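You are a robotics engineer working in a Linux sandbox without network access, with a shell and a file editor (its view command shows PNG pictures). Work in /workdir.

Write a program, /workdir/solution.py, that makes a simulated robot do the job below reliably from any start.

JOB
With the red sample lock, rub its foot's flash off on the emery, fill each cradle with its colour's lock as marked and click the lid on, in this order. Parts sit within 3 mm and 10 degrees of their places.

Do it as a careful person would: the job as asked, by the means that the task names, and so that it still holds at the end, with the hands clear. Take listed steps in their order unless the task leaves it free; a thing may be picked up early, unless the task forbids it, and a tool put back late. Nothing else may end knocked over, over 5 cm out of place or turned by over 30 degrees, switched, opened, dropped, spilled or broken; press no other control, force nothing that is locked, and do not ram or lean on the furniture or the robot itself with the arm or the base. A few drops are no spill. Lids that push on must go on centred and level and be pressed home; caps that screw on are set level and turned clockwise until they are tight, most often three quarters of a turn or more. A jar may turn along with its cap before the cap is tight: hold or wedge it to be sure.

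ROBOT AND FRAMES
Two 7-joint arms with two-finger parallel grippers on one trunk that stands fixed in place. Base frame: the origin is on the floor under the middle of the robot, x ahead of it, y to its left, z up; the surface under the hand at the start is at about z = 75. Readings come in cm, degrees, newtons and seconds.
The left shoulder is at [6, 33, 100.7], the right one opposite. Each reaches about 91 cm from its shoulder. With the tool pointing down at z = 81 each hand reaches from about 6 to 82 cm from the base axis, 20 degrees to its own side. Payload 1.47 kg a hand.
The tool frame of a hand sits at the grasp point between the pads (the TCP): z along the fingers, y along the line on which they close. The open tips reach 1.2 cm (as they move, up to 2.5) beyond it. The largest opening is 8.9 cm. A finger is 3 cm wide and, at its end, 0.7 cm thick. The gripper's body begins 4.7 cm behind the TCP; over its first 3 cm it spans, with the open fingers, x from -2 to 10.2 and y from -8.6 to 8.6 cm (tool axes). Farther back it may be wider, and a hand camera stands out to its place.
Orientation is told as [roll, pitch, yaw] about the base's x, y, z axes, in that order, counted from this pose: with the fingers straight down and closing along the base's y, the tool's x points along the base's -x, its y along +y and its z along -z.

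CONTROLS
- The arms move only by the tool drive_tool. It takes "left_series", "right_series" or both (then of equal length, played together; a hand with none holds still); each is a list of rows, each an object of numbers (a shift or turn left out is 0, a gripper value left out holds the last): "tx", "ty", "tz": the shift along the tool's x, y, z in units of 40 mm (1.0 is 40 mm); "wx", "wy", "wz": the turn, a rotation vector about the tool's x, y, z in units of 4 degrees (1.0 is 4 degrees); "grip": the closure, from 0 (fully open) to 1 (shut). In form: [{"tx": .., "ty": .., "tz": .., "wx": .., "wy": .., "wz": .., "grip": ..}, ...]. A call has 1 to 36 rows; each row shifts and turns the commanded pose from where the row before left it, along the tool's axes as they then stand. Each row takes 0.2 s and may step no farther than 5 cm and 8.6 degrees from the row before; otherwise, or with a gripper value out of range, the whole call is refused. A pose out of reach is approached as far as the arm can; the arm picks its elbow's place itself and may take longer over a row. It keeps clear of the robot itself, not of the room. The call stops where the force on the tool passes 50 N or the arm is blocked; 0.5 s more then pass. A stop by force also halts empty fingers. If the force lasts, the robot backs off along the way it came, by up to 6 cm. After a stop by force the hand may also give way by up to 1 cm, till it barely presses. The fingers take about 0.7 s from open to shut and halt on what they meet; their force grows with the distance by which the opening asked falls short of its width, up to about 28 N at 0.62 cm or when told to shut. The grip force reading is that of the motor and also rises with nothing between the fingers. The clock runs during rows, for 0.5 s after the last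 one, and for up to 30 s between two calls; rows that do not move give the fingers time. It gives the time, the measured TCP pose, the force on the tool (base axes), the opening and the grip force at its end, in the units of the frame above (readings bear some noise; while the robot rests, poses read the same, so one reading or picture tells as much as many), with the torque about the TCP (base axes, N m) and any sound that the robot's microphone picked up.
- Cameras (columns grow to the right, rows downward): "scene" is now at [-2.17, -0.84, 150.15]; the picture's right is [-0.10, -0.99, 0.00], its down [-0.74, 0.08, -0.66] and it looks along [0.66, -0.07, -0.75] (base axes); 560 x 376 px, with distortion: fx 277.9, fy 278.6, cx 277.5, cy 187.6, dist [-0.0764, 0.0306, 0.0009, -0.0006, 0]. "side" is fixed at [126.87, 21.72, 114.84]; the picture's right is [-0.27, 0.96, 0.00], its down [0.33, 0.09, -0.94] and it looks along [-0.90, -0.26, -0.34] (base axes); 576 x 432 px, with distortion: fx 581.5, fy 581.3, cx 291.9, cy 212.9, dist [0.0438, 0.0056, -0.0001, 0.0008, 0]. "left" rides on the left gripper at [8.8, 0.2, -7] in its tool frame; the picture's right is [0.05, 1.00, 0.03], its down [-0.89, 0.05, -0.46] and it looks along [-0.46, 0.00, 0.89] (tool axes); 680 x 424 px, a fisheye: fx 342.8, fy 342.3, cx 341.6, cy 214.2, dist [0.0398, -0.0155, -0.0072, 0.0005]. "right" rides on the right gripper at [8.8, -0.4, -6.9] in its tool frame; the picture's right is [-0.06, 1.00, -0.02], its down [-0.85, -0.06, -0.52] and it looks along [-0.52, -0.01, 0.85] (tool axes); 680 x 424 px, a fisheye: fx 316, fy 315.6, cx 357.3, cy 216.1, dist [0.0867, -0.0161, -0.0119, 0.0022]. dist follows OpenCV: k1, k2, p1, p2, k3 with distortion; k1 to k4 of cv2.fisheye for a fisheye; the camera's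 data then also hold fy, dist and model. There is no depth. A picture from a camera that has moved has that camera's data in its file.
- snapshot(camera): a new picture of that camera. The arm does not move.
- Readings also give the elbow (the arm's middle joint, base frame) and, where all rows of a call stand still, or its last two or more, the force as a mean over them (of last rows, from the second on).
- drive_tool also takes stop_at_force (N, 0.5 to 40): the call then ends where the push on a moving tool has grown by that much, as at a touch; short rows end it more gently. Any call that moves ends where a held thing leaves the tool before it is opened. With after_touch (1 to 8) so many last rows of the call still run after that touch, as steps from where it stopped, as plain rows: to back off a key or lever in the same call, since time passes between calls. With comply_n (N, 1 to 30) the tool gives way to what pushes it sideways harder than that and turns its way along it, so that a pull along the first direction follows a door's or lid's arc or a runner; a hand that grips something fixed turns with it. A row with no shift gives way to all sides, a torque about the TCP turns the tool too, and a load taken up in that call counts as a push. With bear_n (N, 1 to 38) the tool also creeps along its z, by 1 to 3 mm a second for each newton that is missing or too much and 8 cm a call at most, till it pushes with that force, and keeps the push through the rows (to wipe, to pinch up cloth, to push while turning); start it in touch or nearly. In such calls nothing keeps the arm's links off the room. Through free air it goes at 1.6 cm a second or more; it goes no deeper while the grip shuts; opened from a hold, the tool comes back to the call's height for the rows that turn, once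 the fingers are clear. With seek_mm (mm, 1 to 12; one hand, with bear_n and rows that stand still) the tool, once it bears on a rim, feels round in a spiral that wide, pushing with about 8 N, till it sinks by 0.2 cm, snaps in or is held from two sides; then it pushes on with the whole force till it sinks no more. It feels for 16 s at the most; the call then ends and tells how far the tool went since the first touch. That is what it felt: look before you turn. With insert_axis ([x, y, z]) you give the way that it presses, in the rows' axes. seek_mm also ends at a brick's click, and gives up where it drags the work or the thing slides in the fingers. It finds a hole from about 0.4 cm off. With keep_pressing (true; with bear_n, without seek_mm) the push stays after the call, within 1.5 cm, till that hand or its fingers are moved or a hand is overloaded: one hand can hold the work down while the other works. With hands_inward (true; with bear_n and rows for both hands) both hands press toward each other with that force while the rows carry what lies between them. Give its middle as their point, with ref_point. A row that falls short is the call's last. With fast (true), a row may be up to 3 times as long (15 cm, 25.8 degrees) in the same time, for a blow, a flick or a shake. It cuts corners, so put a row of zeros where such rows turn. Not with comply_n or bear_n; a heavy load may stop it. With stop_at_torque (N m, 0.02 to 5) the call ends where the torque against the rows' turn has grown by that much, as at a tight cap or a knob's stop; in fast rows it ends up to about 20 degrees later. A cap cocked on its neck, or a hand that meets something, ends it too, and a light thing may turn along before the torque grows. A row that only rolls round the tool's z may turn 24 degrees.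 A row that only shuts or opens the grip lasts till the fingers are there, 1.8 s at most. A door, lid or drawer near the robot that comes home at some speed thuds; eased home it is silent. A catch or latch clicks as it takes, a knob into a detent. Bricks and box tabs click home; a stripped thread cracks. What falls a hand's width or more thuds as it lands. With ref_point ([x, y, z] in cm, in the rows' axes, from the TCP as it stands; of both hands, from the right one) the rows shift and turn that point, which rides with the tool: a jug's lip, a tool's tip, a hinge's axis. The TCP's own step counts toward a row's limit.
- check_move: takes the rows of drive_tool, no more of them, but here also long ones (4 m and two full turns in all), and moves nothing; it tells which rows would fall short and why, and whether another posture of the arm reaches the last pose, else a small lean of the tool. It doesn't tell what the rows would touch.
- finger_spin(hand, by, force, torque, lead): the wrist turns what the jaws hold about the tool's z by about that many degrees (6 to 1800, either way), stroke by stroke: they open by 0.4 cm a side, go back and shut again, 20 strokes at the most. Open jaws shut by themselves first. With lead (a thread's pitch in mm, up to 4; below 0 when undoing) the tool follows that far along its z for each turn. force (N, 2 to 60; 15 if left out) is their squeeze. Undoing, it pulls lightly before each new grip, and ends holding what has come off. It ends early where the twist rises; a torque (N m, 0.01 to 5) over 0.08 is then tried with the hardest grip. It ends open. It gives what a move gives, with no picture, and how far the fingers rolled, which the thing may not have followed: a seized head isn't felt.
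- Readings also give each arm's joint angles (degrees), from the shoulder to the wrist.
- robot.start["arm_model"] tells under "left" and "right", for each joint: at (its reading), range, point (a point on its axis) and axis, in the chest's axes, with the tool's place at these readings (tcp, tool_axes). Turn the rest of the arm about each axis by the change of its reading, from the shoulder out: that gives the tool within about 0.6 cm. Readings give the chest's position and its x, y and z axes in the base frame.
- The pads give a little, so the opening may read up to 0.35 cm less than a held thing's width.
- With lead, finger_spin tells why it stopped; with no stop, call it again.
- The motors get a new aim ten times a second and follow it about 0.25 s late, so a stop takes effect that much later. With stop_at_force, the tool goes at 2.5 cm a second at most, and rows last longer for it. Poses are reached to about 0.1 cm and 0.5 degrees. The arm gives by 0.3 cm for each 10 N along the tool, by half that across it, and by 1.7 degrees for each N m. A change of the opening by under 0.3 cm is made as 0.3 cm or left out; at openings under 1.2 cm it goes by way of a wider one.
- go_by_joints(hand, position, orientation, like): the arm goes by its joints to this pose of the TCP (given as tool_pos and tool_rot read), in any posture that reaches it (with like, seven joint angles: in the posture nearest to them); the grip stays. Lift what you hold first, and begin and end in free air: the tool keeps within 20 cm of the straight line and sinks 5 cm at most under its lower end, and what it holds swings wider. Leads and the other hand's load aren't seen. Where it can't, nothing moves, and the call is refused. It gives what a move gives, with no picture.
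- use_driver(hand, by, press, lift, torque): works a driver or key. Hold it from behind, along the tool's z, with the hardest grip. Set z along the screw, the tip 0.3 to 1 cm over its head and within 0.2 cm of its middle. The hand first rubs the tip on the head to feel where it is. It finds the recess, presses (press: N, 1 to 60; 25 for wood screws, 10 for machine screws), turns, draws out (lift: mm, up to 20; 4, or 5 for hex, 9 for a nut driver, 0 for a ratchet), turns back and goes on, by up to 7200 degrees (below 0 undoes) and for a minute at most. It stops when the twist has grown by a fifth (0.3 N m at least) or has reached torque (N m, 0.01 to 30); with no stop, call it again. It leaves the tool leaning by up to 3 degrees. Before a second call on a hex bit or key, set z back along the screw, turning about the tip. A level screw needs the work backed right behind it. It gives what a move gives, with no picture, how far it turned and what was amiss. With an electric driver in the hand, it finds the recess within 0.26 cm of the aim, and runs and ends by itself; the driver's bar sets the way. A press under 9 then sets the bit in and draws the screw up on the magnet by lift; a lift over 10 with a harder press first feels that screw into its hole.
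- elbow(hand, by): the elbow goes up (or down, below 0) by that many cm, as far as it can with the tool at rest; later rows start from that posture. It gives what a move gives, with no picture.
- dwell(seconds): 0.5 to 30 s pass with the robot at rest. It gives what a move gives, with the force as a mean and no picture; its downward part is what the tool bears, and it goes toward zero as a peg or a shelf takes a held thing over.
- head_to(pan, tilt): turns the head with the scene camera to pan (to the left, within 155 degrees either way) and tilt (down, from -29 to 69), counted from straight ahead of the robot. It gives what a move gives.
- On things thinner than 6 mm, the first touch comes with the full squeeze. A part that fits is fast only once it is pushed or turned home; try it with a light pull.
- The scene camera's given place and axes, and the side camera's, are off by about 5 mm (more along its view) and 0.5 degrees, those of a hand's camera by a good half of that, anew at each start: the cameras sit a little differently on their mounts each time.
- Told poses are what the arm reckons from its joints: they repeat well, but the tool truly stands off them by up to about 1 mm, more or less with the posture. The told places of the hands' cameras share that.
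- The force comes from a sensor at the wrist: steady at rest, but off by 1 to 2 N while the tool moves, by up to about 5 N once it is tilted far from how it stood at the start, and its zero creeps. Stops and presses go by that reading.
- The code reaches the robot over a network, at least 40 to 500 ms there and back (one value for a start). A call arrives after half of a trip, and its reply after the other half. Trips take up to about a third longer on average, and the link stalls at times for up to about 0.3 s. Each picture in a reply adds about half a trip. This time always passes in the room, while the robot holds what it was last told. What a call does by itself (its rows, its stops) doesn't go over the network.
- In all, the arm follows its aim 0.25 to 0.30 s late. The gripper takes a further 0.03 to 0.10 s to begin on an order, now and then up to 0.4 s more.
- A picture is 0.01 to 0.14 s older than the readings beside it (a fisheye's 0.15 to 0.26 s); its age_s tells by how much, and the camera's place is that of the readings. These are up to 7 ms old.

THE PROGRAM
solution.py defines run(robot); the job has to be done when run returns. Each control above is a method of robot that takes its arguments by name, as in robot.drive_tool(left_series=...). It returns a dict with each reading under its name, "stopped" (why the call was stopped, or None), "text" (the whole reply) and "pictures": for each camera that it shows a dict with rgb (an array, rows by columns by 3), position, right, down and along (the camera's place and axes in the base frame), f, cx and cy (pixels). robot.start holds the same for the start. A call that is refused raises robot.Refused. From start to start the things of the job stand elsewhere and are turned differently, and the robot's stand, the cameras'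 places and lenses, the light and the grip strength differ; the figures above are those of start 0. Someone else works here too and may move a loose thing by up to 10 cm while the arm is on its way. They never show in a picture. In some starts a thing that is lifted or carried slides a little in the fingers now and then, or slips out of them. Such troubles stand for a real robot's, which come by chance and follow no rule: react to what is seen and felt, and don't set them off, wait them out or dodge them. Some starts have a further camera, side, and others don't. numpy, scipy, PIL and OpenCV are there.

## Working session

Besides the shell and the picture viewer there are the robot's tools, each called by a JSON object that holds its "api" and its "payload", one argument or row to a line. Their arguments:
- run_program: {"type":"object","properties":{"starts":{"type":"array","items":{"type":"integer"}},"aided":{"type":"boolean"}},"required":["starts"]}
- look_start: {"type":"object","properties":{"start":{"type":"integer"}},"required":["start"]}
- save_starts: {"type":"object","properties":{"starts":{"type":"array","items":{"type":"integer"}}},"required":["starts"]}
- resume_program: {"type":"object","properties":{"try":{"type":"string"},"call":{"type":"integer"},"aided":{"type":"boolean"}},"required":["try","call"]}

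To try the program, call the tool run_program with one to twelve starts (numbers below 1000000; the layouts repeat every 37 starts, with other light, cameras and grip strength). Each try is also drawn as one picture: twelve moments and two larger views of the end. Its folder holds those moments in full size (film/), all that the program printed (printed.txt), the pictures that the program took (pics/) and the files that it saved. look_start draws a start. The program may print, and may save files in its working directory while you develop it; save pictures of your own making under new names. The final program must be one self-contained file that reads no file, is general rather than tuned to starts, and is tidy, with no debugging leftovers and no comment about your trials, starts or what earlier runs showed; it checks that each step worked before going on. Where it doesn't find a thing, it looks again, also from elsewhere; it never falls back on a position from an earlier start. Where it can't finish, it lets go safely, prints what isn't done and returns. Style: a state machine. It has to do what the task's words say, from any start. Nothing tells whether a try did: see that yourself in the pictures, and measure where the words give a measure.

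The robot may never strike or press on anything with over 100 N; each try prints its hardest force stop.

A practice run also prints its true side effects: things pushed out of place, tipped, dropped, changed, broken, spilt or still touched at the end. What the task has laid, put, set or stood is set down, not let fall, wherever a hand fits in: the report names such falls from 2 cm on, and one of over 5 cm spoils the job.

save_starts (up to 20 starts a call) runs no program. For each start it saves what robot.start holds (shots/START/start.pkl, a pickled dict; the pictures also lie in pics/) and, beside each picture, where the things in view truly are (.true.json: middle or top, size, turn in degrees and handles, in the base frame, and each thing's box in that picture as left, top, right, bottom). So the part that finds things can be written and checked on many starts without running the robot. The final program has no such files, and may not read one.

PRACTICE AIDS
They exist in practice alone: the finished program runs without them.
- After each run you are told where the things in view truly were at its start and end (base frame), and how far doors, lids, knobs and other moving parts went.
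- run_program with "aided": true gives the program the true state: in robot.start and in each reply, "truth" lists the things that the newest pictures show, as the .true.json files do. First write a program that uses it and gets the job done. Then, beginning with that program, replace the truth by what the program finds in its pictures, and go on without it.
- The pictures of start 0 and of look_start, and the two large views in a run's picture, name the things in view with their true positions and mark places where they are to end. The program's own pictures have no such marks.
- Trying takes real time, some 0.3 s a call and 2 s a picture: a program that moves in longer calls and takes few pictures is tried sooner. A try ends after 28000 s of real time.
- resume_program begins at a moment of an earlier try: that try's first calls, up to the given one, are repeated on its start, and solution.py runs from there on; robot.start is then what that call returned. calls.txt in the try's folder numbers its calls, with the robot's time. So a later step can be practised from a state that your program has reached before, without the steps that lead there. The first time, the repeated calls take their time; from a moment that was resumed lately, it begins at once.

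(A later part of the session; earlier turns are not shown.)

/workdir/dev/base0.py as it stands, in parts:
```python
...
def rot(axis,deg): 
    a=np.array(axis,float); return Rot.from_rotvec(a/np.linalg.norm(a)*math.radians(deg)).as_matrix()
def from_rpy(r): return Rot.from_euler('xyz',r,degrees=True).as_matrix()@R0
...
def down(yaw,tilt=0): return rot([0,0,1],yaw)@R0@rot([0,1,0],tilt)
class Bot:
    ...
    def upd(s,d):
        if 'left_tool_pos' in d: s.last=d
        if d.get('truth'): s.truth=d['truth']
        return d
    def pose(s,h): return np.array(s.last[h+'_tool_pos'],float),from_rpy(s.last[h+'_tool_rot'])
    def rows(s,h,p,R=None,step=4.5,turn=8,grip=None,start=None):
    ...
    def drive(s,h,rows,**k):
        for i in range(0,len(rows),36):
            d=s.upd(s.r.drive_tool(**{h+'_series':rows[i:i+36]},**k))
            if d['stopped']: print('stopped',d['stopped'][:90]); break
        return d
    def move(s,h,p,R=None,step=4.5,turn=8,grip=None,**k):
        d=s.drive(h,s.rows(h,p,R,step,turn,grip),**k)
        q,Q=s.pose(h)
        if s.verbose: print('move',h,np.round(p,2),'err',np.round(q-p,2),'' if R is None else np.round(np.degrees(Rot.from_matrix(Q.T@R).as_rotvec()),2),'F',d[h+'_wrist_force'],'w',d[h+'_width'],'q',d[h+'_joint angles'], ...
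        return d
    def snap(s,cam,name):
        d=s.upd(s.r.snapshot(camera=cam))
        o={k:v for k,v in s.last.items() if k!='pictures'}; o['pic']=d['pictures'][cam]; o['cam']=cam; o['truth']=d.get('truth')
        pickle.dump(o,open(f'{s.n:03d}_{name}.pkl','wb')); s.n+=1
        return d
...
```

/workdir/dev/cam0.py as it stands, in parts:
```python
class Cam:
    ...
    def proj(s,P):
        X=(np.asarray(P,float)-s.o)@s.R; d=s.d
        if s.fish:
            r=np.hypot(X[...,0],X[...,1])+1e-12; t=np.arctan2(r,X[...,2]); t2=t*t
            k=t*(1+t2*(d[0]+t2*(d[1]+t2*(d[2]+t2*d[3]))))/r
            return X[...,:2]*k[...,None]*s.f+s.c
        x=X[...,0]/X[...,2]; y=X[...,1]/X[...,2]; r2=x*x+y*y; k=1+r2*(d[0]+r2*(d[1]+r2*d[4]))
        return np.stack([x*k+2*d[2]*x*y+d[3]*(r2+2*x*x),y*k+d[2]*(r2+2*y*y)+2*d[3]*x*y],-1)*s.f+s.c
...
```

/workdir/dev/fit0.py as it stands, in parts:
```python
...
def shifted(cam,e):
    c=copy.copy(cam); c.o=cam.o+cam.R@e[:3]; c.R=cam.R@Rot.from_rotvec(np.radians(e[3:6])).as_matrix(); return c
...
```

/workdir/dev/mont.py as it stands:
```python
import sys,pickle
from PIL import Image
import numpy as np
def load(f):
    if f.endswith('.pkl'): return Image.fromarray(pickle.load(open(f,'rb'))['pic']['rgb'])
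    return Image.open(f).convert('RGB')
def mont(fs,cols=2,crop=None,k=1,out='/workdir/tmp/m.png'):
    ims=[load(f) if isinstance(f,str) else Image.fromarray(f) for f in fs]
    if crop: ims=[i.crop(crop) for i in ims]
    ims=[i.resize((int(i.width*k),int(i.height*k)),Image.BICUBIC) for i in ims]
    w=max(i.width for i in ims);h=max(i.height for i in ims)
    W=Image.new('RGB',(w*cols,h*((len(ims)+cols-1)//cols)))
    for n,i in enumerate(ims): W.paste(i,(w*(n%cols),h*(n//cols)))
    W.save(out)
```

View /workdir/tmp/m.png

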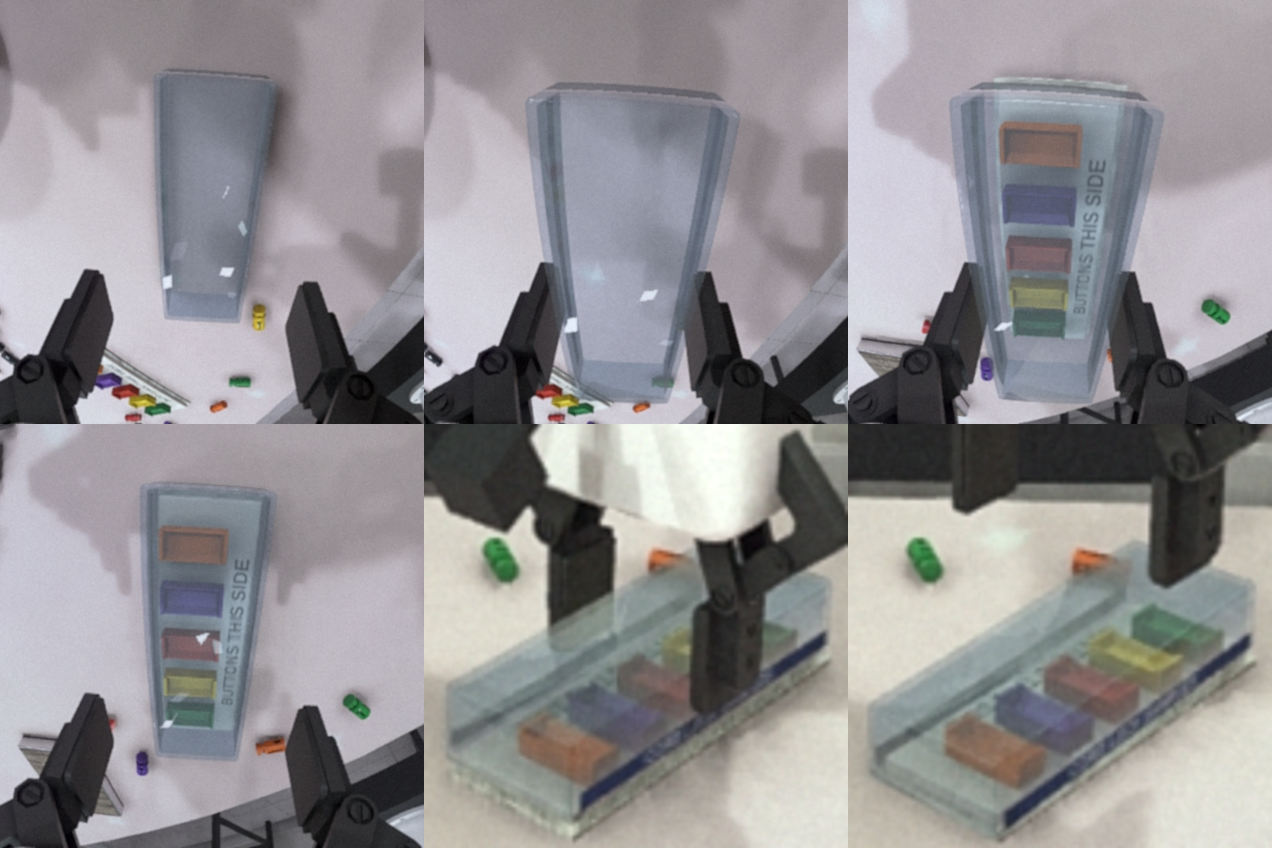

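```bash
cd /workdir && head -12 runs/012_start4/calls.txt | tr '\n' ';'; cat > dev/e10.py <<'E'
def run(robot):
    b=Bot(robot); h='left'
    z0=75.8
    P=rot([0,0,1],-42.24); C=np.array([55.916,34.736,z0])
    p=C+P@[0,-.6,1.2+2.19]; R=down(180-42.24)
    tail=lambda d:[l[:400] for l in d['text'].split('head pan')[1].split('\n')[1:] if not l.startswith('stopped in')]
    def rep(n,d): print(n,(P.T@(b.pose(h)[0]-p)).round(2),d['left_wrist_force'],d['left_moment'],d['time_s'],tail(d),[(k,d[k]) for k in d if k not in robot.start and 'allow' not in k and 'mean' not in k])
    for off in ([.12,.15],[-.35,-.1],[-.12,0]):
        q=p+P@np.r_[off,0]; b.move(h,q+[0,0,1.3],R,step=.5)
        d=b.upd(robot.drive_tool(left_series=b.rows(h,q-[0,0,.5],R,step=.07),stop_at_force=2)); rep(off,d)
        if off[1]:
            d=b.upd(robot.drive_tool(left_series=[{}]*4,bear_n=4,seek_mm=4)); rep('seek',d)
            d=b.upd(robot.drive_tool(left_series=b.rows(h,b.pose(h)[0]+[0,0,1.5],R,step=.2))); rep('up',d)
            d=b.snap('side','side')
            for t in d['truth']:
                if t['name'] in('case lid','sample plinth'): print(t['name'],(P.T@(np.array(t['centre'])-C)).round(2),t['yaw'],t['tilt'],t['foot_top_z'])
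    for F in (5,8,12,18,25):
        d=b.drive(h,[{}]*8,bear_n=F); rep(F,d)
    b.drive(h,[{'grip':.15}]); b.move(h,p+[0,0,7],R); b.snap(h,'lid'); d=b.snap('side','side')
    for t in d['truth']:
        if t['name'] in('case lid','sample plinth'): print(t['name'],(P.T@(np.array(t['centre'])-C)).round(2),t['yaw'],t['tilt'],t['foot_top_z'])
E
cat dev/base0.py dev/kin0.py dev/e10.py > solution.py
```

```text
1 2.3 s go_by_joints;2 3.6 s drive_tool;3 8.8 s go_by_joints;4 9.2 s snapshot;5 11.2 s drive_tool;6 13.3 s drive_tool;7 14.7 s drive_tool;8 15.1 s snapshot;9 17.4 s drive_tool;10 18.7 s drive_tool;11 19.2 s snapshot;12 20.9 s drive_tool;
```

{"api": "resume_program", "payload": {
  "try": "runs/012_start4",
  "call": 11,
  "aided": true
}}

```text
start 4: the program ran to its end; ended at 91 s after 21 calls; force stops 0; side effects: none; picture: runs/013_start4/film.png
truly, at the start (base frame, cm): sample lock middle [54.3, 45.6, 76.4], turned -55.0 degrees; sample lock middle [43.7, 29.5, 76.4], turned -79.0 degrees; sample lock middle [46.1, 18.5, 76.4], turned -160.0 degrees; sample lock middle [48.8, 47.2, 76.4], turned -139.0 degrees; sample lock middle [44.3, 36.6, 76.4], turned -24.0 degrees; case lid middle [52.7, 9.4, 77.2], turned 102.0 degrees; yellow lock button middle [46.4, 17.4, 76.4], slid to -0.0 (shut 0.0, open 0.4); purple lock button middle [49.5, 46.4, 76.4], slid to -0.0 (shut 0.0, open 0.4); orange lock button middle [44.7, 37.7, 76.4], slid to -0.0 (shut 0.0, open 0.4); emery pad middle [50.7, 55.6, 76.5], turned -127.0 degrees; red lock button middle [55.2, 46.2, 76.4], slid to -0.0 (shut 0.0, open 0.4); mug middle [64.9, -8.8, 80.5], turned -139.0 degrees; sample plinth middle [55.5, 34.3, 76.8], turned -42.0 degrees; green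 lock button middle [44.8, 29.7, 76.4], slid to -0.0 (shut 0.0, open 0.4); lid middle [77.8, -9.5, 96.8], turned 91.0 degrees; bowl middle [74.2, 4.4, 78.2], turned 34.0 degrees
truly, at the end (base frame, cm): sample lock middle [54.3, 45.6, 76.4], turned -55.0 degrees; sample lock middle [43.7, 29.5, 76.4], turned -79.0 degrees; sample lock middle [46.1, 18.5, 76.4], turned -160.0 degrees; sample lock middle [48.8, 47.2, 76.4], turned -139.0 degrees; sample lock middle [44.3, 36.6, 76.4], turned -24.0 degrees; case lid middle [55.9, 34.3, 77.8], turned 138.0 degrees; sample plinth middle [55.5, 34.6, 76.8], turned -42.0 degrees; orange lock button middle [44.7, 37.7, 76.4], slid to -0.0 (shut 0.0, open 0.4); green lock button middle [44.8, 29.7, 76.4], slid to -0.0 (shut 0.0, open 0.4); red lock button middle [55.2, 46.2, 76.4], slid to -0.0 (shut 0.0, open 0.4); purple lock button middle [49.5, 46.4, 76.4], slid to -0.0 (shut 0.0, open 0.4); springless cord lock middle [68.6, 40.8, 76.4], turned 63.0 degrees; cord lock button middle [70.3, 37.2, 76.4], slid to -0.0 (shut 0.0, open 0.4); cord lock button middle [69.1, 41.8, 76.4], slid to -0.0 (shut 0.0, open 0.4); blocked cord lock middle [71.1, 36.3, 76.4], turned -139.0 degrees; cord lock button middle [71.6, 34.4, 76.4], slid to -0.0 (shut 0.0, open 0.4)
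truly, parts that move: yellow lock button slides from 0 (shut) to 4 (open) mm: -0 at the start, -0 to -0 on the way, -0 at the end; purple lock button slides from 0 (shut) to 4 (open) mm: -0 at the start, -0 to -0 on the way, -0 at the end; orange lock button slides from 0 (shut) to 4 (open) mm: -0 at the start, -0 to -0 on the way, -0 at the end; red lock button slides from 0 (shut) to 4 (open) mm: -0 at the start, -0 to -0 on the way, -0 at the end; green lock button slides from 0 (shut) to 4 (open) mm: -0 at the start, -0 to -0 on the way, -0 at the end; cord lock button slides from 0 (shut) to 4 (open) mm: -0 at the start, -0 to -0 on the way, -0 at the end
[0.12, 0.15] [0.07 0.1  0.82] [-0.3, 0.1, 0.3] [0.05, 0.02, 0.01] 23.6 [] [('stopped in row 8 (left hand)', "the force on the tool changed by as much as was asked; the commanded pose now lies on the row's line, as far along as the tool got")]
seek [-0.1   0.21  0.34] [-1.7, -1.6, 5.1] [0.08, 0.0, 0.12] 41.2 [] [('the left tool went since the first touch', [-0.11, 0.18, -0.46])]
up [-0.26  0.34  1.71] [-0.2, -0.2, -0.5] [0.03, -0.04, 0.01] 43.7 [] []
case lid [-0.14 -0.17  3.2 ] 139.0 0 [77.5, 80.4]
sample plinth [-0.21 -0.24  1.  ] -41.0 0 [75.8, 77.7]
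[-0.35, -0.1] [-0.29 -0.13  0.85] [-0.3, -0.1, 0.8] [-0.02, -0.05, -0.01] 48.5 [] [('stopped in row 9 (left hand)', "the force on the tool changed by as much as was asked; the commanded pose now lies on the row's line, as far along as the tool got")]
seek [-0.37  0.16  0.36] [-2.5, -0.6, 3.7] [-0.04, -0.1, -0.05] 66.0 [] [('the left tool went since the first touch', [0.1, 0.25, -0.47])]
up [-0.38  0.27  1.77] [0.1, 0.0, -0.3] [-0.01, 0.02, -0.01] 68.6 [] []
case lid [-0.35 -0.23  3.2 ] 138.0 0 [77.6, 80.4]
sample plinth [-0.28 -0.31  1.  ] -42.0 0 [75.8, 77.7]
[-0.12, 0] [-0.1   0.07  0.81] [0.1, 0.1, 0.1] [-0.02, -0.06, 0.02] 73.1 [] [('stopped in row 8 (left hand)', "the force on the tool changed by as much as was asked; the commanded pose now lies on the row's line, as far along as the tool got")]
5 [-0.04  0.16  0.71] [-0.3, 0.2, 5.2] [0.34, 0.27, 0.02] 75.7 [] []
8 [0.01 0.16 0.51] [0.2, 0.6, 6.6] [-0.02, -0.03, -0.13] 78.3 [] []
12 [0.03 0.16 0.5 ] [-1.2, 0.5, 10.5] [-0.15, 0.05, -0.09] 80.9 [] []
18 [0.08 0.16 0.45] [-4.4, 0.2, 16.3] [0.05, -0.01, 0.14] 83.5 [] []
25 [0.12 0.19 0.43] [-8.5, 0.1, 23.8] [-0.1, 0.22, 0.01] 86.0 [] []
case lid [ 0.28 -0.33  2.  ] 138.0 2 [76.1, 79.4]
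sample plinth [-0.22 -0.38  1.  ] -42.0 0 [75.8, 77.7]
```

```bash
cd /workdir && head -15 runs/013_start4/calls.txt | tr '\n' ';'; cat > dev/e11.py <<'E'
def run(robot):
    b=Bot(robot); h='left'
    z0=75.8
    P=rot([0,0,1],-42.24); C=np.array([55.916,34.736,z0])
    p=C+P@[0,-.6,1.2+2.19]; R=down(180-42.24)
    tail=lambda d:[l[:400] for l in d['text'].split('head pan')[1].split('\n')[1:] if not l.startswith('stopped in')]
    def rep(n,d): print(n,(P.T@(b.pose(h)[0]-p)).round(2),d['left_wrist_force'],d['left_moment'],d['time_s'],tail(d),[(k,d[k]) for k in d if k not in robot.start and 'allow' not in k and 'mean' not in k and 'stopped' not in k])
    def tr():
        d=b.snap('side','side')
        for t in d['truth']:
            if t['name'] in('case lid','sample plinth'): print(t['name'],(P.T@(np.array(t['centre'])-C)).round(2),t['yaw'],t['tilt'],t['foot_top_z'])
    tr()
    for F in (5,8,11,14,18,23):
        d=b.drive(h,[{}]*8,bear_n=F); rep(F,d)
    tr()
    q=b.pose(h)[0]
    d=b.move(h,q+[0,0,1.],R,step=.2); rep('up',d); tr()
    d=b.move(h,q-[0,0,.2],R,step=.07,stop_at_force=3); rep('down',d); tr()
    b.drive(h,[{'grip':.15}]); b.move(h,p+[0,0,7],R); b.snap(h,'lid'); tr()
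E
cat dev/base0.py dev/kin0.py dev/e11.py > solution.py
```

```text
1 2.3 s go_by_joints;2 3.6 s drive_tool;3 8.8 s go_by_joints;4 9.2 s snapshot;5 11.2 s drive_tool;6 13.3 s drive_tool;7 14.7 s drive_tool;8 15.1 s snapshot;9 17.4 s drive_tool;10 18.7 s drive_tool;11 19.2 s snapshot;12 21.0 s drive_tool;13 23.6 s drive_tool;14 41.2 s drive_tool;15 43.7 s drive_tool;
```

{"api": "resume_program", "payload": {
  "try": "runs/013_start4",
  "call": 14,
  "aided": true
}}

```text
start 4: the program ran to its end; ended at 68 s after 16 calls; force stops 0; side effects: none; picture: runs/014_start4/film.png
truly, at the start (base frame, cm): sample lock middle [54.3, 45.6, 76.4], turned -55.0 degrees; sample lock middle [43.7, 29.5, 76.4], turned -79.0 degrees; sample lock middle [46.1, 18.5, 76.4], turned -160.0 degrees; sample lock middle [48.8, 47.2, 76.4], turned -139.0 degrees; sample lock middle [44.3, 36.6, 76.4], turned -24.0 degrees; case lid middle [52.7, 9.4, 77.2], turned 102.0 degrees; yellow lock button middle [46.4, 17.4, 76.4], slid to -0.0 (shut 0.0, open 0.4); purple lock button middle [49.5, 46.4, 76.4], slid to -0.0 (shut 0.0, open 0.4); orange lock button middle [44.7, 37.7, 76.4], slid to -0.0 (shut 0.0, open 0.4); emery pad middle [50.7, 55.6, 76.5], turned -127.0 degrees; red lock button middle [55.2, 46.2, 76.4], slid to -0.0 (shut 0.0, open 0.4); mug middle [64.9, -8.8, 80.5], turned -139.0 degrees; sample plinth middle [55.5, 34.3, 76.8], turned -42.0 degrees; green lock button middle [44.8, 29.7, 76.4], slid to -0.0 (shut 0.0, open 0.4); lid middle [77.8, -9.5, 96.8], turned 91.0 degrees; bowl middle [74.2, 4.4, 78.2], turned 34.0 degrees
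truly, at the end (base frame, cm): sample lock middle [54.3, 45.6, 76.4], turned -55.0 degrees; sample lock middle [43.7, 29.5, 76.4], turned -79.0 degrees; sample lock middle [46.1, 18.5, 76.4], turned -160.0 degrees; sample lock middle [48.8, 47.2, 76.4], turned -139.0 degrees; sample lock middle [44.3, 36.6, 76.4], turned -24.0 degrees; case lid middle [55.8, 34.6, 77.5], turned 138.0 degrees; sample plinth middle [55.8, 34.6, 76.8], turned -42.0 degrees; orange lock button middle [44.7, 37.7, 76.4], slid to -0.0 (shut 0.0, open 0.4); green lock button middle [44.8, 29.7, 76.4], slid to -0.0 (shut 0.0, open 0.4); red lock button middle [55.2, 46.2, 76.4], slid to -0.0 (shut 0.0, open 0.4); purple lock button middle [49.5, 46.4, 76.4], slid to -0.0 (shut 0.0, open 0.4); springless cord lock middle [68.6, 40.8, 76.4], turned 63.0 degrees; cord lock button middle [70.3, 37.2, 76.4], slid to -0.0 (shut 0.0, open 0.4); cord lock button middle [69.1, 41.8, 76.4], slid to -0.0 (shut 0.0, open 0.4); blocked cord lock middle [71.1, 36.3, 76.4], turned -139.0 degrees; cord lock button middle [71.6, 34.4, 76.4], slid to -0.0 (shut 0.0, open 0.4)
truly, parts that move: yellow lock button slides from 0 (shut) to 4 (open) mm: -0 at the start, -0 to -0 on the way, -0 at the end; purple lock button slides from 0 (shut) to 4 (open) mm: -0 at the start, -0 to -0 on the way, -0 at the end; orange lock button slides from 0 (shut) to 4 (open) mm: -0 at the start, -0 to -0 on the way, -0 at the end; red lock button slides from 0 (shut) to 4 (open) mm: -0 at the start, -0 to -0 on the way, -0 at the end; green lock button slides from 0 (shut) to 4 (open) mm: -0 at the start, -0 to -0 on the way, -0 at the end; cord lock button slides from 0 (shut) to 4 (open) mm: -0 at the start, -0 to -0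 on the way, -0 at the end
case lid [-0.   -0.32  1.8 ] 137.0 0 [76.2, 78.9]
sample plinth [-0.   -0.32  1.  ] -42.0 0 [75.8, 77.7]
5 [-0.11  0.31  0.35] [-0.8, -0.8, 5.0] [0.01, 0.03, -0.06] 44.3 [] []
8 [-0.11  0.32  0.34] [-1.9, -1.3, 8.5] [0.05, 0.12, -0.07] 46.8 [] []
11 [-0.07  0.33  0.33] [-2.6, -1.4, 10.2] [0.02, 0.14, -0.07] 49.4 [] []
14 [-0.05  0.32  0.24] [-4.3, -1.2, 12.8] [0.02, 0.15, -0.03] 51.9 ['heard: snap'] [('heard', 'snap')]
18 [-0.05  0.33  0.24] [-6.2, -1.3, 16.7] [0.02, 0.22, -0.03] 54.5 [] []
23 [-0.04  0.34  0.24] [-9.2, -1.5, 22.7] [0.03, 0.25, -0.04] 57.1 [] []
case lid [ 0.01 -0.18  1.7 ] 138.0 0 [76.1, 78.8]
sample plinth [ 0.07 -0.25  1.  ] -42.0 0 [75.8, 77.7]
up [-0.06  0.31  0.24] [-0.5, -1.2, 5.0] [-0.22, -0.01, 0.06] 59.6 [] []
case lid [ 0.07 -0.25  1.7 ] 138.0 0 [76.1, 78.8]
sample plinth [ 0.07 -0.25  1.  ] -42.0 0 [75.8, 77.7]
down [-0.07  0.37  0.24] [-1.0, -0.8, 6.5] [-0.17, -0.17, 0.08] 61.8 [] []
case lid [ 0.01 -0.18  1.7 ] 138.0 0 [76.1, 78.8]
sample plinth [ 0.01 -0.18  1.  ] -42.0 0 [75.8, 77.7]
case lid [ 0.01 -0.18  1.7 ] 138.0 0 [76.1, 78.8]
sample plinth [ 0.01 -0.18  1.  ] -42.0 0 [75.8, 77.7]
```

```bash
cd /workdir && cat > tmp/v.py <<'E'
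import sys,glob; sys.path.insert(0,'dev')
for f in ['base0','cam0','fit0']: exec(open(f'dev/{f}.py').read())
from mont import *
D=[pickle.load(open(f,'rb')) for f in sorted(glob.glob('runs/004_start4/0*.pkl'))[:14]]
D.pop(7)
im=np.mean([d['pic']['rgb'] for d in D],0)
d=D[3]; cam=shifted(Cam(d['pic']),np.array([0.152,-0.166,-0.242,0.35,0.235,0.192])); p=np.array(d['left_tool_pos']); R=from_rpy(d['left_tool_rot'])
print('cam in tool',R.T@(cam.o-p),[ (from_rpy(d['left_tool_rot']).T@(d['pic']['position']-d['left_tool_pos'])).round(3) for d in D[:5]])
big=cv2.resize((255*(im/255)**.5).astype(np.uint8),None,fx=6,fy=6,interpolation=cv2.INTER_CUBIC)
for s in (-1,1):
    V=box(-1.5,1.5,s*4.445,s*4.845,-2.5,1.2)
    for i in range(8):
        for j in range(i):
            if bin(i^j).count('1')==1:
                u=cam.proj(np.linspace(V[i],V[j],8)@R.T+p)*6+2.5; cv2.polylines(big,[u.astype(np.int32)],False,(255,0,0),1)
mont([big[265*6:385*6,120*6:220*6],big[275*6:395*6,395*6:495*6]])
E
python3 tmp/v.py
```

```text
cam in tool [ 9.40611707  0.21130607 -6.65431594] [array([ 9.142,  0.08 , -6.564]), array([ 9.149,  0.073, -6.554]), array([ 9.149,  0.073, -6.554]), array([ 9.124,  0.085, -6.536]), array([ 9.152,  0.097, -6.594])]
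```

View /workdir/tmp/m.png

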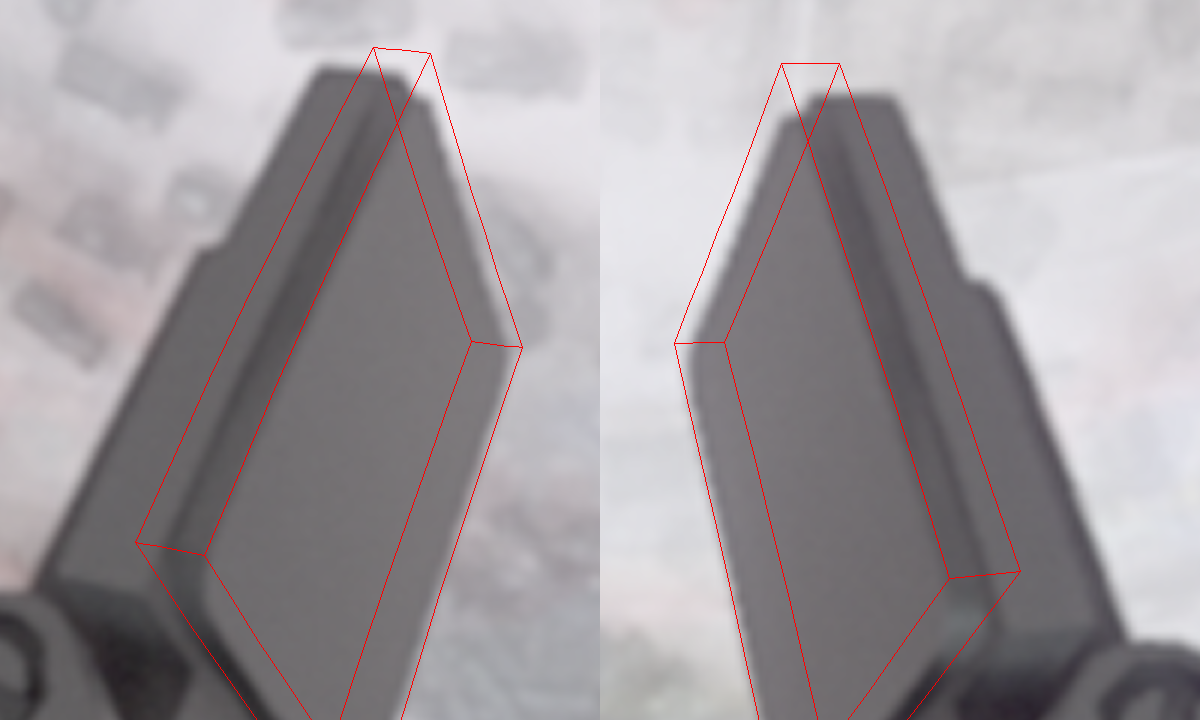

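```bash
cd /workdir && ls -la . dev tmp runs | head -120 && cat dev/base0.py dev/kin0.py dev/cam0.py dev/fit0.py
```

```text
.:
total 40
drwxr-xr-x  8 agent agent 4096 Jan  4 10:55 .
drwxr-xr-x 22 root  root  4096 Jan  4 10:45 ..
drwxr-xr-x  2 agent agent 4096 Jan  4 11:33 dev
drwxr-xr-x  2 agent agent 4096 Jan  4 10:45 pics
drwxr-xr-x 14 agent agent 4096 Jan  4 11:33 runs
drwxr-xr-x 27 agent agent 4096 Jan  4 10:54 shots
-rw-r--r--  1 agent agent 6173 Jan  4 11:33 solution.py
drwxr-xr-x  3 agent agent 4096 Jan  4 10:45 start0
drwxr-xr-x  2 agent agent 4096 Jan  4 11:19 tmp

dev:
total 72
drwxr-xr-x 2 agent agent 4096 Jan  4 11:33 .
drwxr-xr-x 8 agent agent 4096 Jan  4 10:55 ..
-rw-r--r-- 1 agent agent 2533 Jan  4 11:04 base0.py
-rw-r--r-- 1 agent agent 1515 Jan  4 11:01 cam0.py
-rw-r--r-- 1 agent agent 1372 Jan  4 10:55 e1.py
-rw-r--r-- 1 agent agent 1480 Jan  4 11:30 e10.py
-rw-r--r-- 1 agent agent 1053 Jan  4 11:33 e11.py
-rw-r--r-- 1 agent agent 1329 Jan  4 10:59 e2.py
-rw-r--r-- 1 agent agent  695 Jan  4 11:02 e3.py
-rw-r--r-- 1 agent agent 1798 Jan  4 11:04 e4.py
-rw-r--r-- 1 agent agent 2071 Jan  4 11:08 e5.py
-rw-r--r-- 1 agent agent 1300 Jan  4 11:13 e6.py
-rw-r--r-- 1 agent agent 2459 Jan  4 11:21 e7.py
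-rw-r--r-- 1 agent agent 1458 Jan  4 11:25 e8.py
-rw-r--r-- 1 agent agent 1661 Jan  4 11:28 e9.py
-rw-r--r-- 1 agent agent 2322 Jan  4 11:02 fit0.py
-rw-r--r-- 1 agent agent 2587 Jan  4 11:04 kin0.py
-rw-r--r-- 1 agent agent  667 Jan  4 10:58 mont.py

runs:
total 56
drwxr-xr-x 14 agent agent 4096 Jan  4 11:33 .
drwxr-xr-x  8 agent agent 4096 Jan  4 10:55 ..
drwxr-xr-x  3 agent agent 4096 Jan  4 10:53 002_start4
drwxr-xr-x  4 agent agent 4096 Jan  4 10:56 004_start4
drwxr-xr-x  4 agent agent 4096 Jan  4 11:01 005_start4
drwxr-xr-x  4 agent agent 4096 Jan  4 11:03 006_start4
drwxr-xr-x  4 agent agent 4096 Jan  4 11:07 007_start4
drwxr-xr-x  4 agent agent 4096 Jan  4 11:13 008_start4
drwxr-xr-x  4 agent agent 4096 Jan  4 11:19 009_start4
drwxr-xr-x  4 agent agent 4096 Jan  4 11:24 010_start4
drwxr-xr-x  4 agent agent 4096 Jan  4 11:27 011_start4
drwxr-xr-x  4 agent agent 4096 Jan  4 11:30 012_start4
drwxr-xr-x  4 agent agent 4096 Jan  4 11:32 013_start4
drwxr-xr-x  4 agent agent 4096 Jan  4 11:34 014_start4

tmp:
total 1180
drwxr-xr-x 2 agent agent   4096 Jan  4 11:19 .
drwxr-xr-x 8 agent agent   4096 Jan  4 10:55 ..
-rw-r--r-- 1 agent agent 793845 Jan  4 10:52 a.png
-rw-r--r-- 1 agent agent   2983 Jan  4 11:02 cal.py
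-rw-r--r-- 1 agent agent 389508 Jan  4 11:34 m.png
-rw-r--r-- 1 agent agent    731 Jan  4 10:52 summ.py
-rw-r--r-- 1 agent agent    991 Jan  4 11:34 v.py
import math, pickle
import numpy as np, cv2
from scipy.spatial.transform import Rotation as Rot
R0=np.diag([-1.,1.,-1.])
def rot(axis,deg): 
    a=np.array(axis,float); return Rot.from_rotvec(a/np.linalg.norm(a)*math.radians(deg)).as_matrix()
def from_rpy(r): return Rot.from_euler('xyz',r,degrees=True).as_matrix()@R0
def to_rpy(R): return Rot.from_matrix(R@R0.T).as_euler('xyz',degrees=True)
def down(yaw,tilt=0): return rot([0,0,1],yaw)@R0@rot([0,1,0],tilt)
class Bot:
    def __init__(s,robot):
        s.verbose=False; s.r=robot; s.last=robot.start; s.n=0; s.truth=robot.start.get('truth')
    def upd(s,d):
        if 'left_tool_pos' in d: s.last=d
        if d.get('truth'): s.truth=d['truth']
        return d
    def pose(s,h): return np.array(s.last[h+'_tool_pos'],float),from_rpy(s.last[h+'_tool_rot'])
    def rows(s,h,p,R=None,step=4.5,turn=8,grip=None,start=None):
        p0,Ra=start or s.pose(h); p=np.array(p,float)
        if R is None: R=Ra
        w=Rot.from_matrix(Ra.T@R).as_rotvec()
        n=max(1,math.ceil(np.linalg.norm(p-p0)/step),math.ceil(math.degrees(np.linalg.norm(w))/turn))
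        out=[];Rc=Ra
        for i in range(n):
            t=Rc.T@(p-p0)/n/4; ww=np.degrees(w)/n/4
            row=dict(tx=t[0],ty=t[1],tz=t[2],wx=ww[0],wy=ww[1],wz=ww[2])
            row={k:float(v) for k,v in row.items()}
            if grip is not None: row['grip']=grip
            out.append(row); Rc=Rc@Rot.from_rotvec(w/n).as_matrix()
        return out
    def drive(s,h,rows,**k):
        for i in range(0,len(rows),36):
            d=s.upd(s.r.drive_tool(**{h+'_series':rows[i:i+36]},**k))
            if d['stopped']: print('stopped',d['stopped'][:90]); break
        return d
    def move(s,h,p,R=None,step=4.5,turn=8,grip=None,**k):
        d=s.drive(h,s.rows(h,p,R,step,turn,grip),**k)
        q,Q=s.pose(h)
        if s.verbose: print('move',h,np.round(p,2),'err',np.round(q-p,2),'' if R is None else np.round(np.degrees(Rot.from_matrix(Q.T@R).as_rotvec()),2),'F',d[h+'_wrist_force'],'w',d[h+'_width'],'q',d[h+'_joint angles'],'t',d['time_s'],list(d.get('pictures',{})))
        return d
    def snap(s,cam,name):
        d=s.upd(s.r.snapshot(camera=cam))
        o={k:v for k,v in s.last.items() if k!='pictures'}; o['pic']=d['pictures'][cam]; o['cam']=cam; o['truth']=d.get('truth')
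        pickle.dump(o,open(f'{s.n:03d}_{name}.pkl','wb')); s.n+=1
        return d
    def thing(s,name):
        T=s.truth['things'] if isinstance(s.truth,dict) else s.truth
        return [t for t in T if t['name']==name]
def skew(a): return np.array([[0,-a[2],a[1]],[a[2],0,-a[0]],[-a[1],a[0],0.]])
class Arm:
    def __init__(s,start,h):
        m=start['arm_model'][h]; C=np.array(start['chest axes']).T; o=np.array(start['chest position'])
        s.at=np.radians(m['at']); s.lo,s.hi=np.radians(m['range']).T
        s.pt=np.array(m['point'])@C.T+o; s.ax=np.array(m['axis'])@C.T; s.ax/=np.linalg.norm(s.ax,axis=1)[:,None]
        s.tcp=C@m['tcp']+o; s.R=C@np.array(m['tool_axes']).T
        s.K=np.array([skew(a) for a in s.ax]); s.K2=s.K@s.K; s.sign=np.sign(s.ax[0,2])
    def fk(s,q):
        q=np.atleast_2d(q); n=len(q); d=q-s.at
        R=np.broadcast_to(np.eye(3),(n,3,3)); t=np.zeros((n,3)); P=[];A=[]
        for j in range(7):
            p=R@s.pt[j]+t; P.append(p); A.append(R@s.ax[j])
            R=R@(np.eye(3)+np.sin(d[:,j])[:,None,None]*s.K[j]+(1-np.cos(d[:,j]))[:,None,None]*s.K2[j])
            t=p-R@s.pt[j]
        return R@s.tcp+t,R@s.R,np.stack(P,1),np.stack(A,1)
    def ik(s,p,R,q,it=60,rest=True):
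        q=np.atleast_2d(q).copy(); n=len(q); p=np.broadcast_to(p,(n,3)); R=np.broadcast_to(R,(n,3,3)); m=np.radians(6)
        for i in range(it):
            c,C,P,A=s.fk(q)
            e=np.c_[(p-c)/30,Rot.from_matrix(R@C.transpose(0,2,1)).as_rotvec()]
            J=np.concatenate([np.cross(A,c[:,None]-P)/30,A],2).transpose(0,2,1)
            z=np.zeros_like(q)
            if rest and i<it-15: z[:,2]=-0.2*q[:,2]
            dq=z+(J.transpose(0,2,1)@np.linalg.solve(J@J.transpose(0,2,1)+1e-3*np.eye(6),(e-(J@z[...,None])[...,0])[...,None]))[...,0]
            dq*=np.minimum(1,.4/(np.abs(dq).max(1)+1e-9))[:,None]
            q+=dq; q[:,6]=(q[:,6]+np.pi)%(2*np.pi)-np.pi
            q[:,:6]=np.clip(q[:,:6],s.lo[:6]+m,s.hi[:6]-m)
        return q,np.linalg.norm(e,axis=1)<2e-3
    def seed(s,p,q5=0,q6=70):
        az=math.atan2(p[1]-s.pt[0,1],p[0]-s.pt[0,0])
        return np.r_[az*s.sign,np.radians([20,0,90,q5,q6,0])]
def goj(b,arms,h,p,R,q5=0,q=None):
    a=arms[h]
    if q is None:
        q,ok=a.ik(np.array(p,float),R,a.seed(p,q5)); q=q[0]
        if not ok[0]: print('no ik',p); return None
    try: d=b.upd(b.r.go_by_joints(hand=h,position=[float(v) for v in p],orientation=[float(v) for v in to_rpy(R)],like=[float(v) for v in np.degrees(q)]))
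    except b.r.Refused as e: print('refused',e,np.degrees(q).round()); return None
    c,C=b.pose(h)
    if b.verbose: print('goj',h,np.round(p,1),'err',np.round(c-p,2),np.round(np.degrees(Rot.from_matrix(C.T@R).as_rotvec()),2),'want',np.degrees(q).round(),'got',d[h+'_joint angles'],d['time_s'],d['stopped'])
    return d
class Cam:
    def __init__(s,pic):
        s.rgb=np.asarray(pic['rgb']); s.o=np.array(pic['position'],float)
        M=np.array([pic['right'],pic['down'],pic['along']],float).T; u,_,v=np.linalg.svd(M); s.R=u@v
        s.f=np.array([pic['f'],pic.get('fy',pic['f'])]); s.c=np.array([pic['cx'],pic['cy']]); s.d=np.array(pic.get('dist',[0]*5),float); s.fish=pic.get('model')=='fisheye'
    def proj(s,P):
        X=(np.asarray(P,float)-s.o)@s.R; d=s.d
        if s.fish:
            r=np.hypot(X[...,0],X[...,1])+1e-12; t=np.arctan2(r,X[...,2]); t2=t*t
            k=t*(1+t2*(d[0]+t2*(d[1]+t2*(d[2]+t2*d[3]))))/r
            return X[...,:2]*k[...,None]*s.f+s.c
        x=X[...,0]/X[...,2]; y=X[...,1]/X[...,2]; r2=x*x+y*y; k=1+r2*(d[0]+r2*(d[1]+r2*d[4]))
        return np.stack([x*k+2*d[2]*x*y+d[3]*(r2+2*x*x),y*k+d[2]*(r2+2*y*y)+2*d[3]*x*y],-1)*s.f+s.c
    def ray(s,uv):
        uv=np.asarray(uv,float); K=np.array([[s.f[0],0,s.c[0]],[0,s.f[1],s.c[1]],[0,0,1]])
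        n=(cv2.fisheye.undistortPoints(uv.reshape(-1,1,2),K,s.d) if s.fish else cv2.undistortPoints(uv.reshape(-1,1,2),K,s.d)).reshape(uv.shape)
        v=np.concatenate([n,np.ones(n.shape[:-1]+(1,))],-1)@s.R.T
        return v/np.linalg.norm(v,axis=-1,keepdims=True)
    def plane(s,c,ex,ey,hx,hy,res):
        xs=np.arange(-hx,hx,res); ys=np.arange(hy,-hy,-res)
        P=np.array(c)+xs[None,:,None]*np.array(ex)+ys[:,None,None]*np.array(ey)
        uv=s.proj(P).astype(np.float32)
        return cv2.remap(s.rgb,uv[...,0],uv[...,1],cv2.INTER_CUBIC)
from scipy.optimize import least_squares
from scipy import ndimage
import copy
def box(x0,x1,y0,y1,z0,z1): return np.array([[x,y,z] for x in (x0,x1) for y in (y0,y1) for z in (z0,z1)],float)
def drum(x0,x1,r,n=20):
    a=np.arange(n)*2*np.pi/n
    return np.array([[x,r*math.cos(t),r*math.sin(t)] for x in (x0,x1) for t in a])
def outline(cam,parts,gap=2.5):
    """returns part idx, vertex i, vertex j, frac, normal"""
    mid=np.concatenate(parts).mean(0)-cam.o; mid/=np.linalg.norm(mid); ex=np.cross(cam.R[:,1],mid); ex/=np.linalg.norm(ex); B=np.array([ex,np.cross(mid,ex),mid]).T
    def flat(P): X=(P-cam.o)@B; return X[...,:2]/X[...,2:]*cam.f[0]
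    H=[];
    for V in parts:
        u=flat(V); h=cv2.convexHull(u.astype(np.float32),returnPoints=False)[:,0]
        e=u[np.roll(h,-1)]-u[h]; L=np.linalg.norm(e,axis=1)+1e-9; n=np.c_[e[:,1],-e[:,0]]/L[:,None]
        H.append((h,L,n,(n*u[h]).sum(1)))
    out=[];off=0
    for k,(V,(h,L,n,c)) in enumerate(zip(parts,H)):
        cs=np.r_[0,np.cumsum(L)]; t=np.arange(gap/2,cs[-1],gap); e=np.searchsorted(cs,t)-1; f=(t-cs[e])/L[e]
        i,j=h[e],np.roll(h,-1)[e]; P=V[i]+(V[j]-V[i])*f[:,None]; u=flat(P)+n[e]*1.5
        ok=np.ones(len(t),bool)
        for m,(h2,L2,n2,c2) in enumerate(H):
            if m!=k: ok&=(u@n2.T-c2).max(1)>0
        tg=cam.proj(P+(V[j]-V[i])*1e-3)-cam.proj(P); tg/=np.linalg.norm(tg,axis=1)[:,None]
        out.append(np.c_[np.full(len(t),k),i+off,j+off,f,tg[:,1],-tg[:,0]][ok]); off+=len(V)
    o=np.concatenate(out); return o[:,0].astype(int),o[:,1].astype(int),o[:,2].astype(int),o[:,3:4],o[:,4:]
def search(ch,uv,n,r):
    t=np.arange(-r-1,r+1.01,.5); S=uv[:,None]+n[:,None]*t[None,:,None]
    v=ndimage.map_coordinates(ch,[S[...,1],S[...,0]],order=1,mode='nearest')
    g=-ndimage.gaussian_filter1d(v,1.2,axis=1,order=1,mode='nearest')*2
    k=g[:,2:-2].argmax(1)+2; a=np.arange(len(k)); l,m,rr=g[a,k-1],g[a,k],g[a,k+1]
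    d=t[k]+.5*np.clip(.5*(l-rr)/(l-2*m+rr-1e-9),-.5,.5)
    ok=(m>=l)&(m>=rr)&(uv[:,0]>4)&(uv[:,1]>4)&(uv[:,0]<ch.shape[1]-5)&(uv[:,1]<ch.shape[0]-5)
    return d,np.where(ok,m,0)
def shifted(cam,e):
    c=copy.copy(cam); c.o=cam.o+cam.R@e[:3]; c.R=cam.R@Rot.from_rotvec(np.radians(e[3:6])).as_matrix(); return c
AX={'red':[1,-.6,-.4],'orange':[1,0,-1],'yellow':[.5,.5,-1],'green':[-.8,1,-.2],'purple':[.1,-1,.9]}
```

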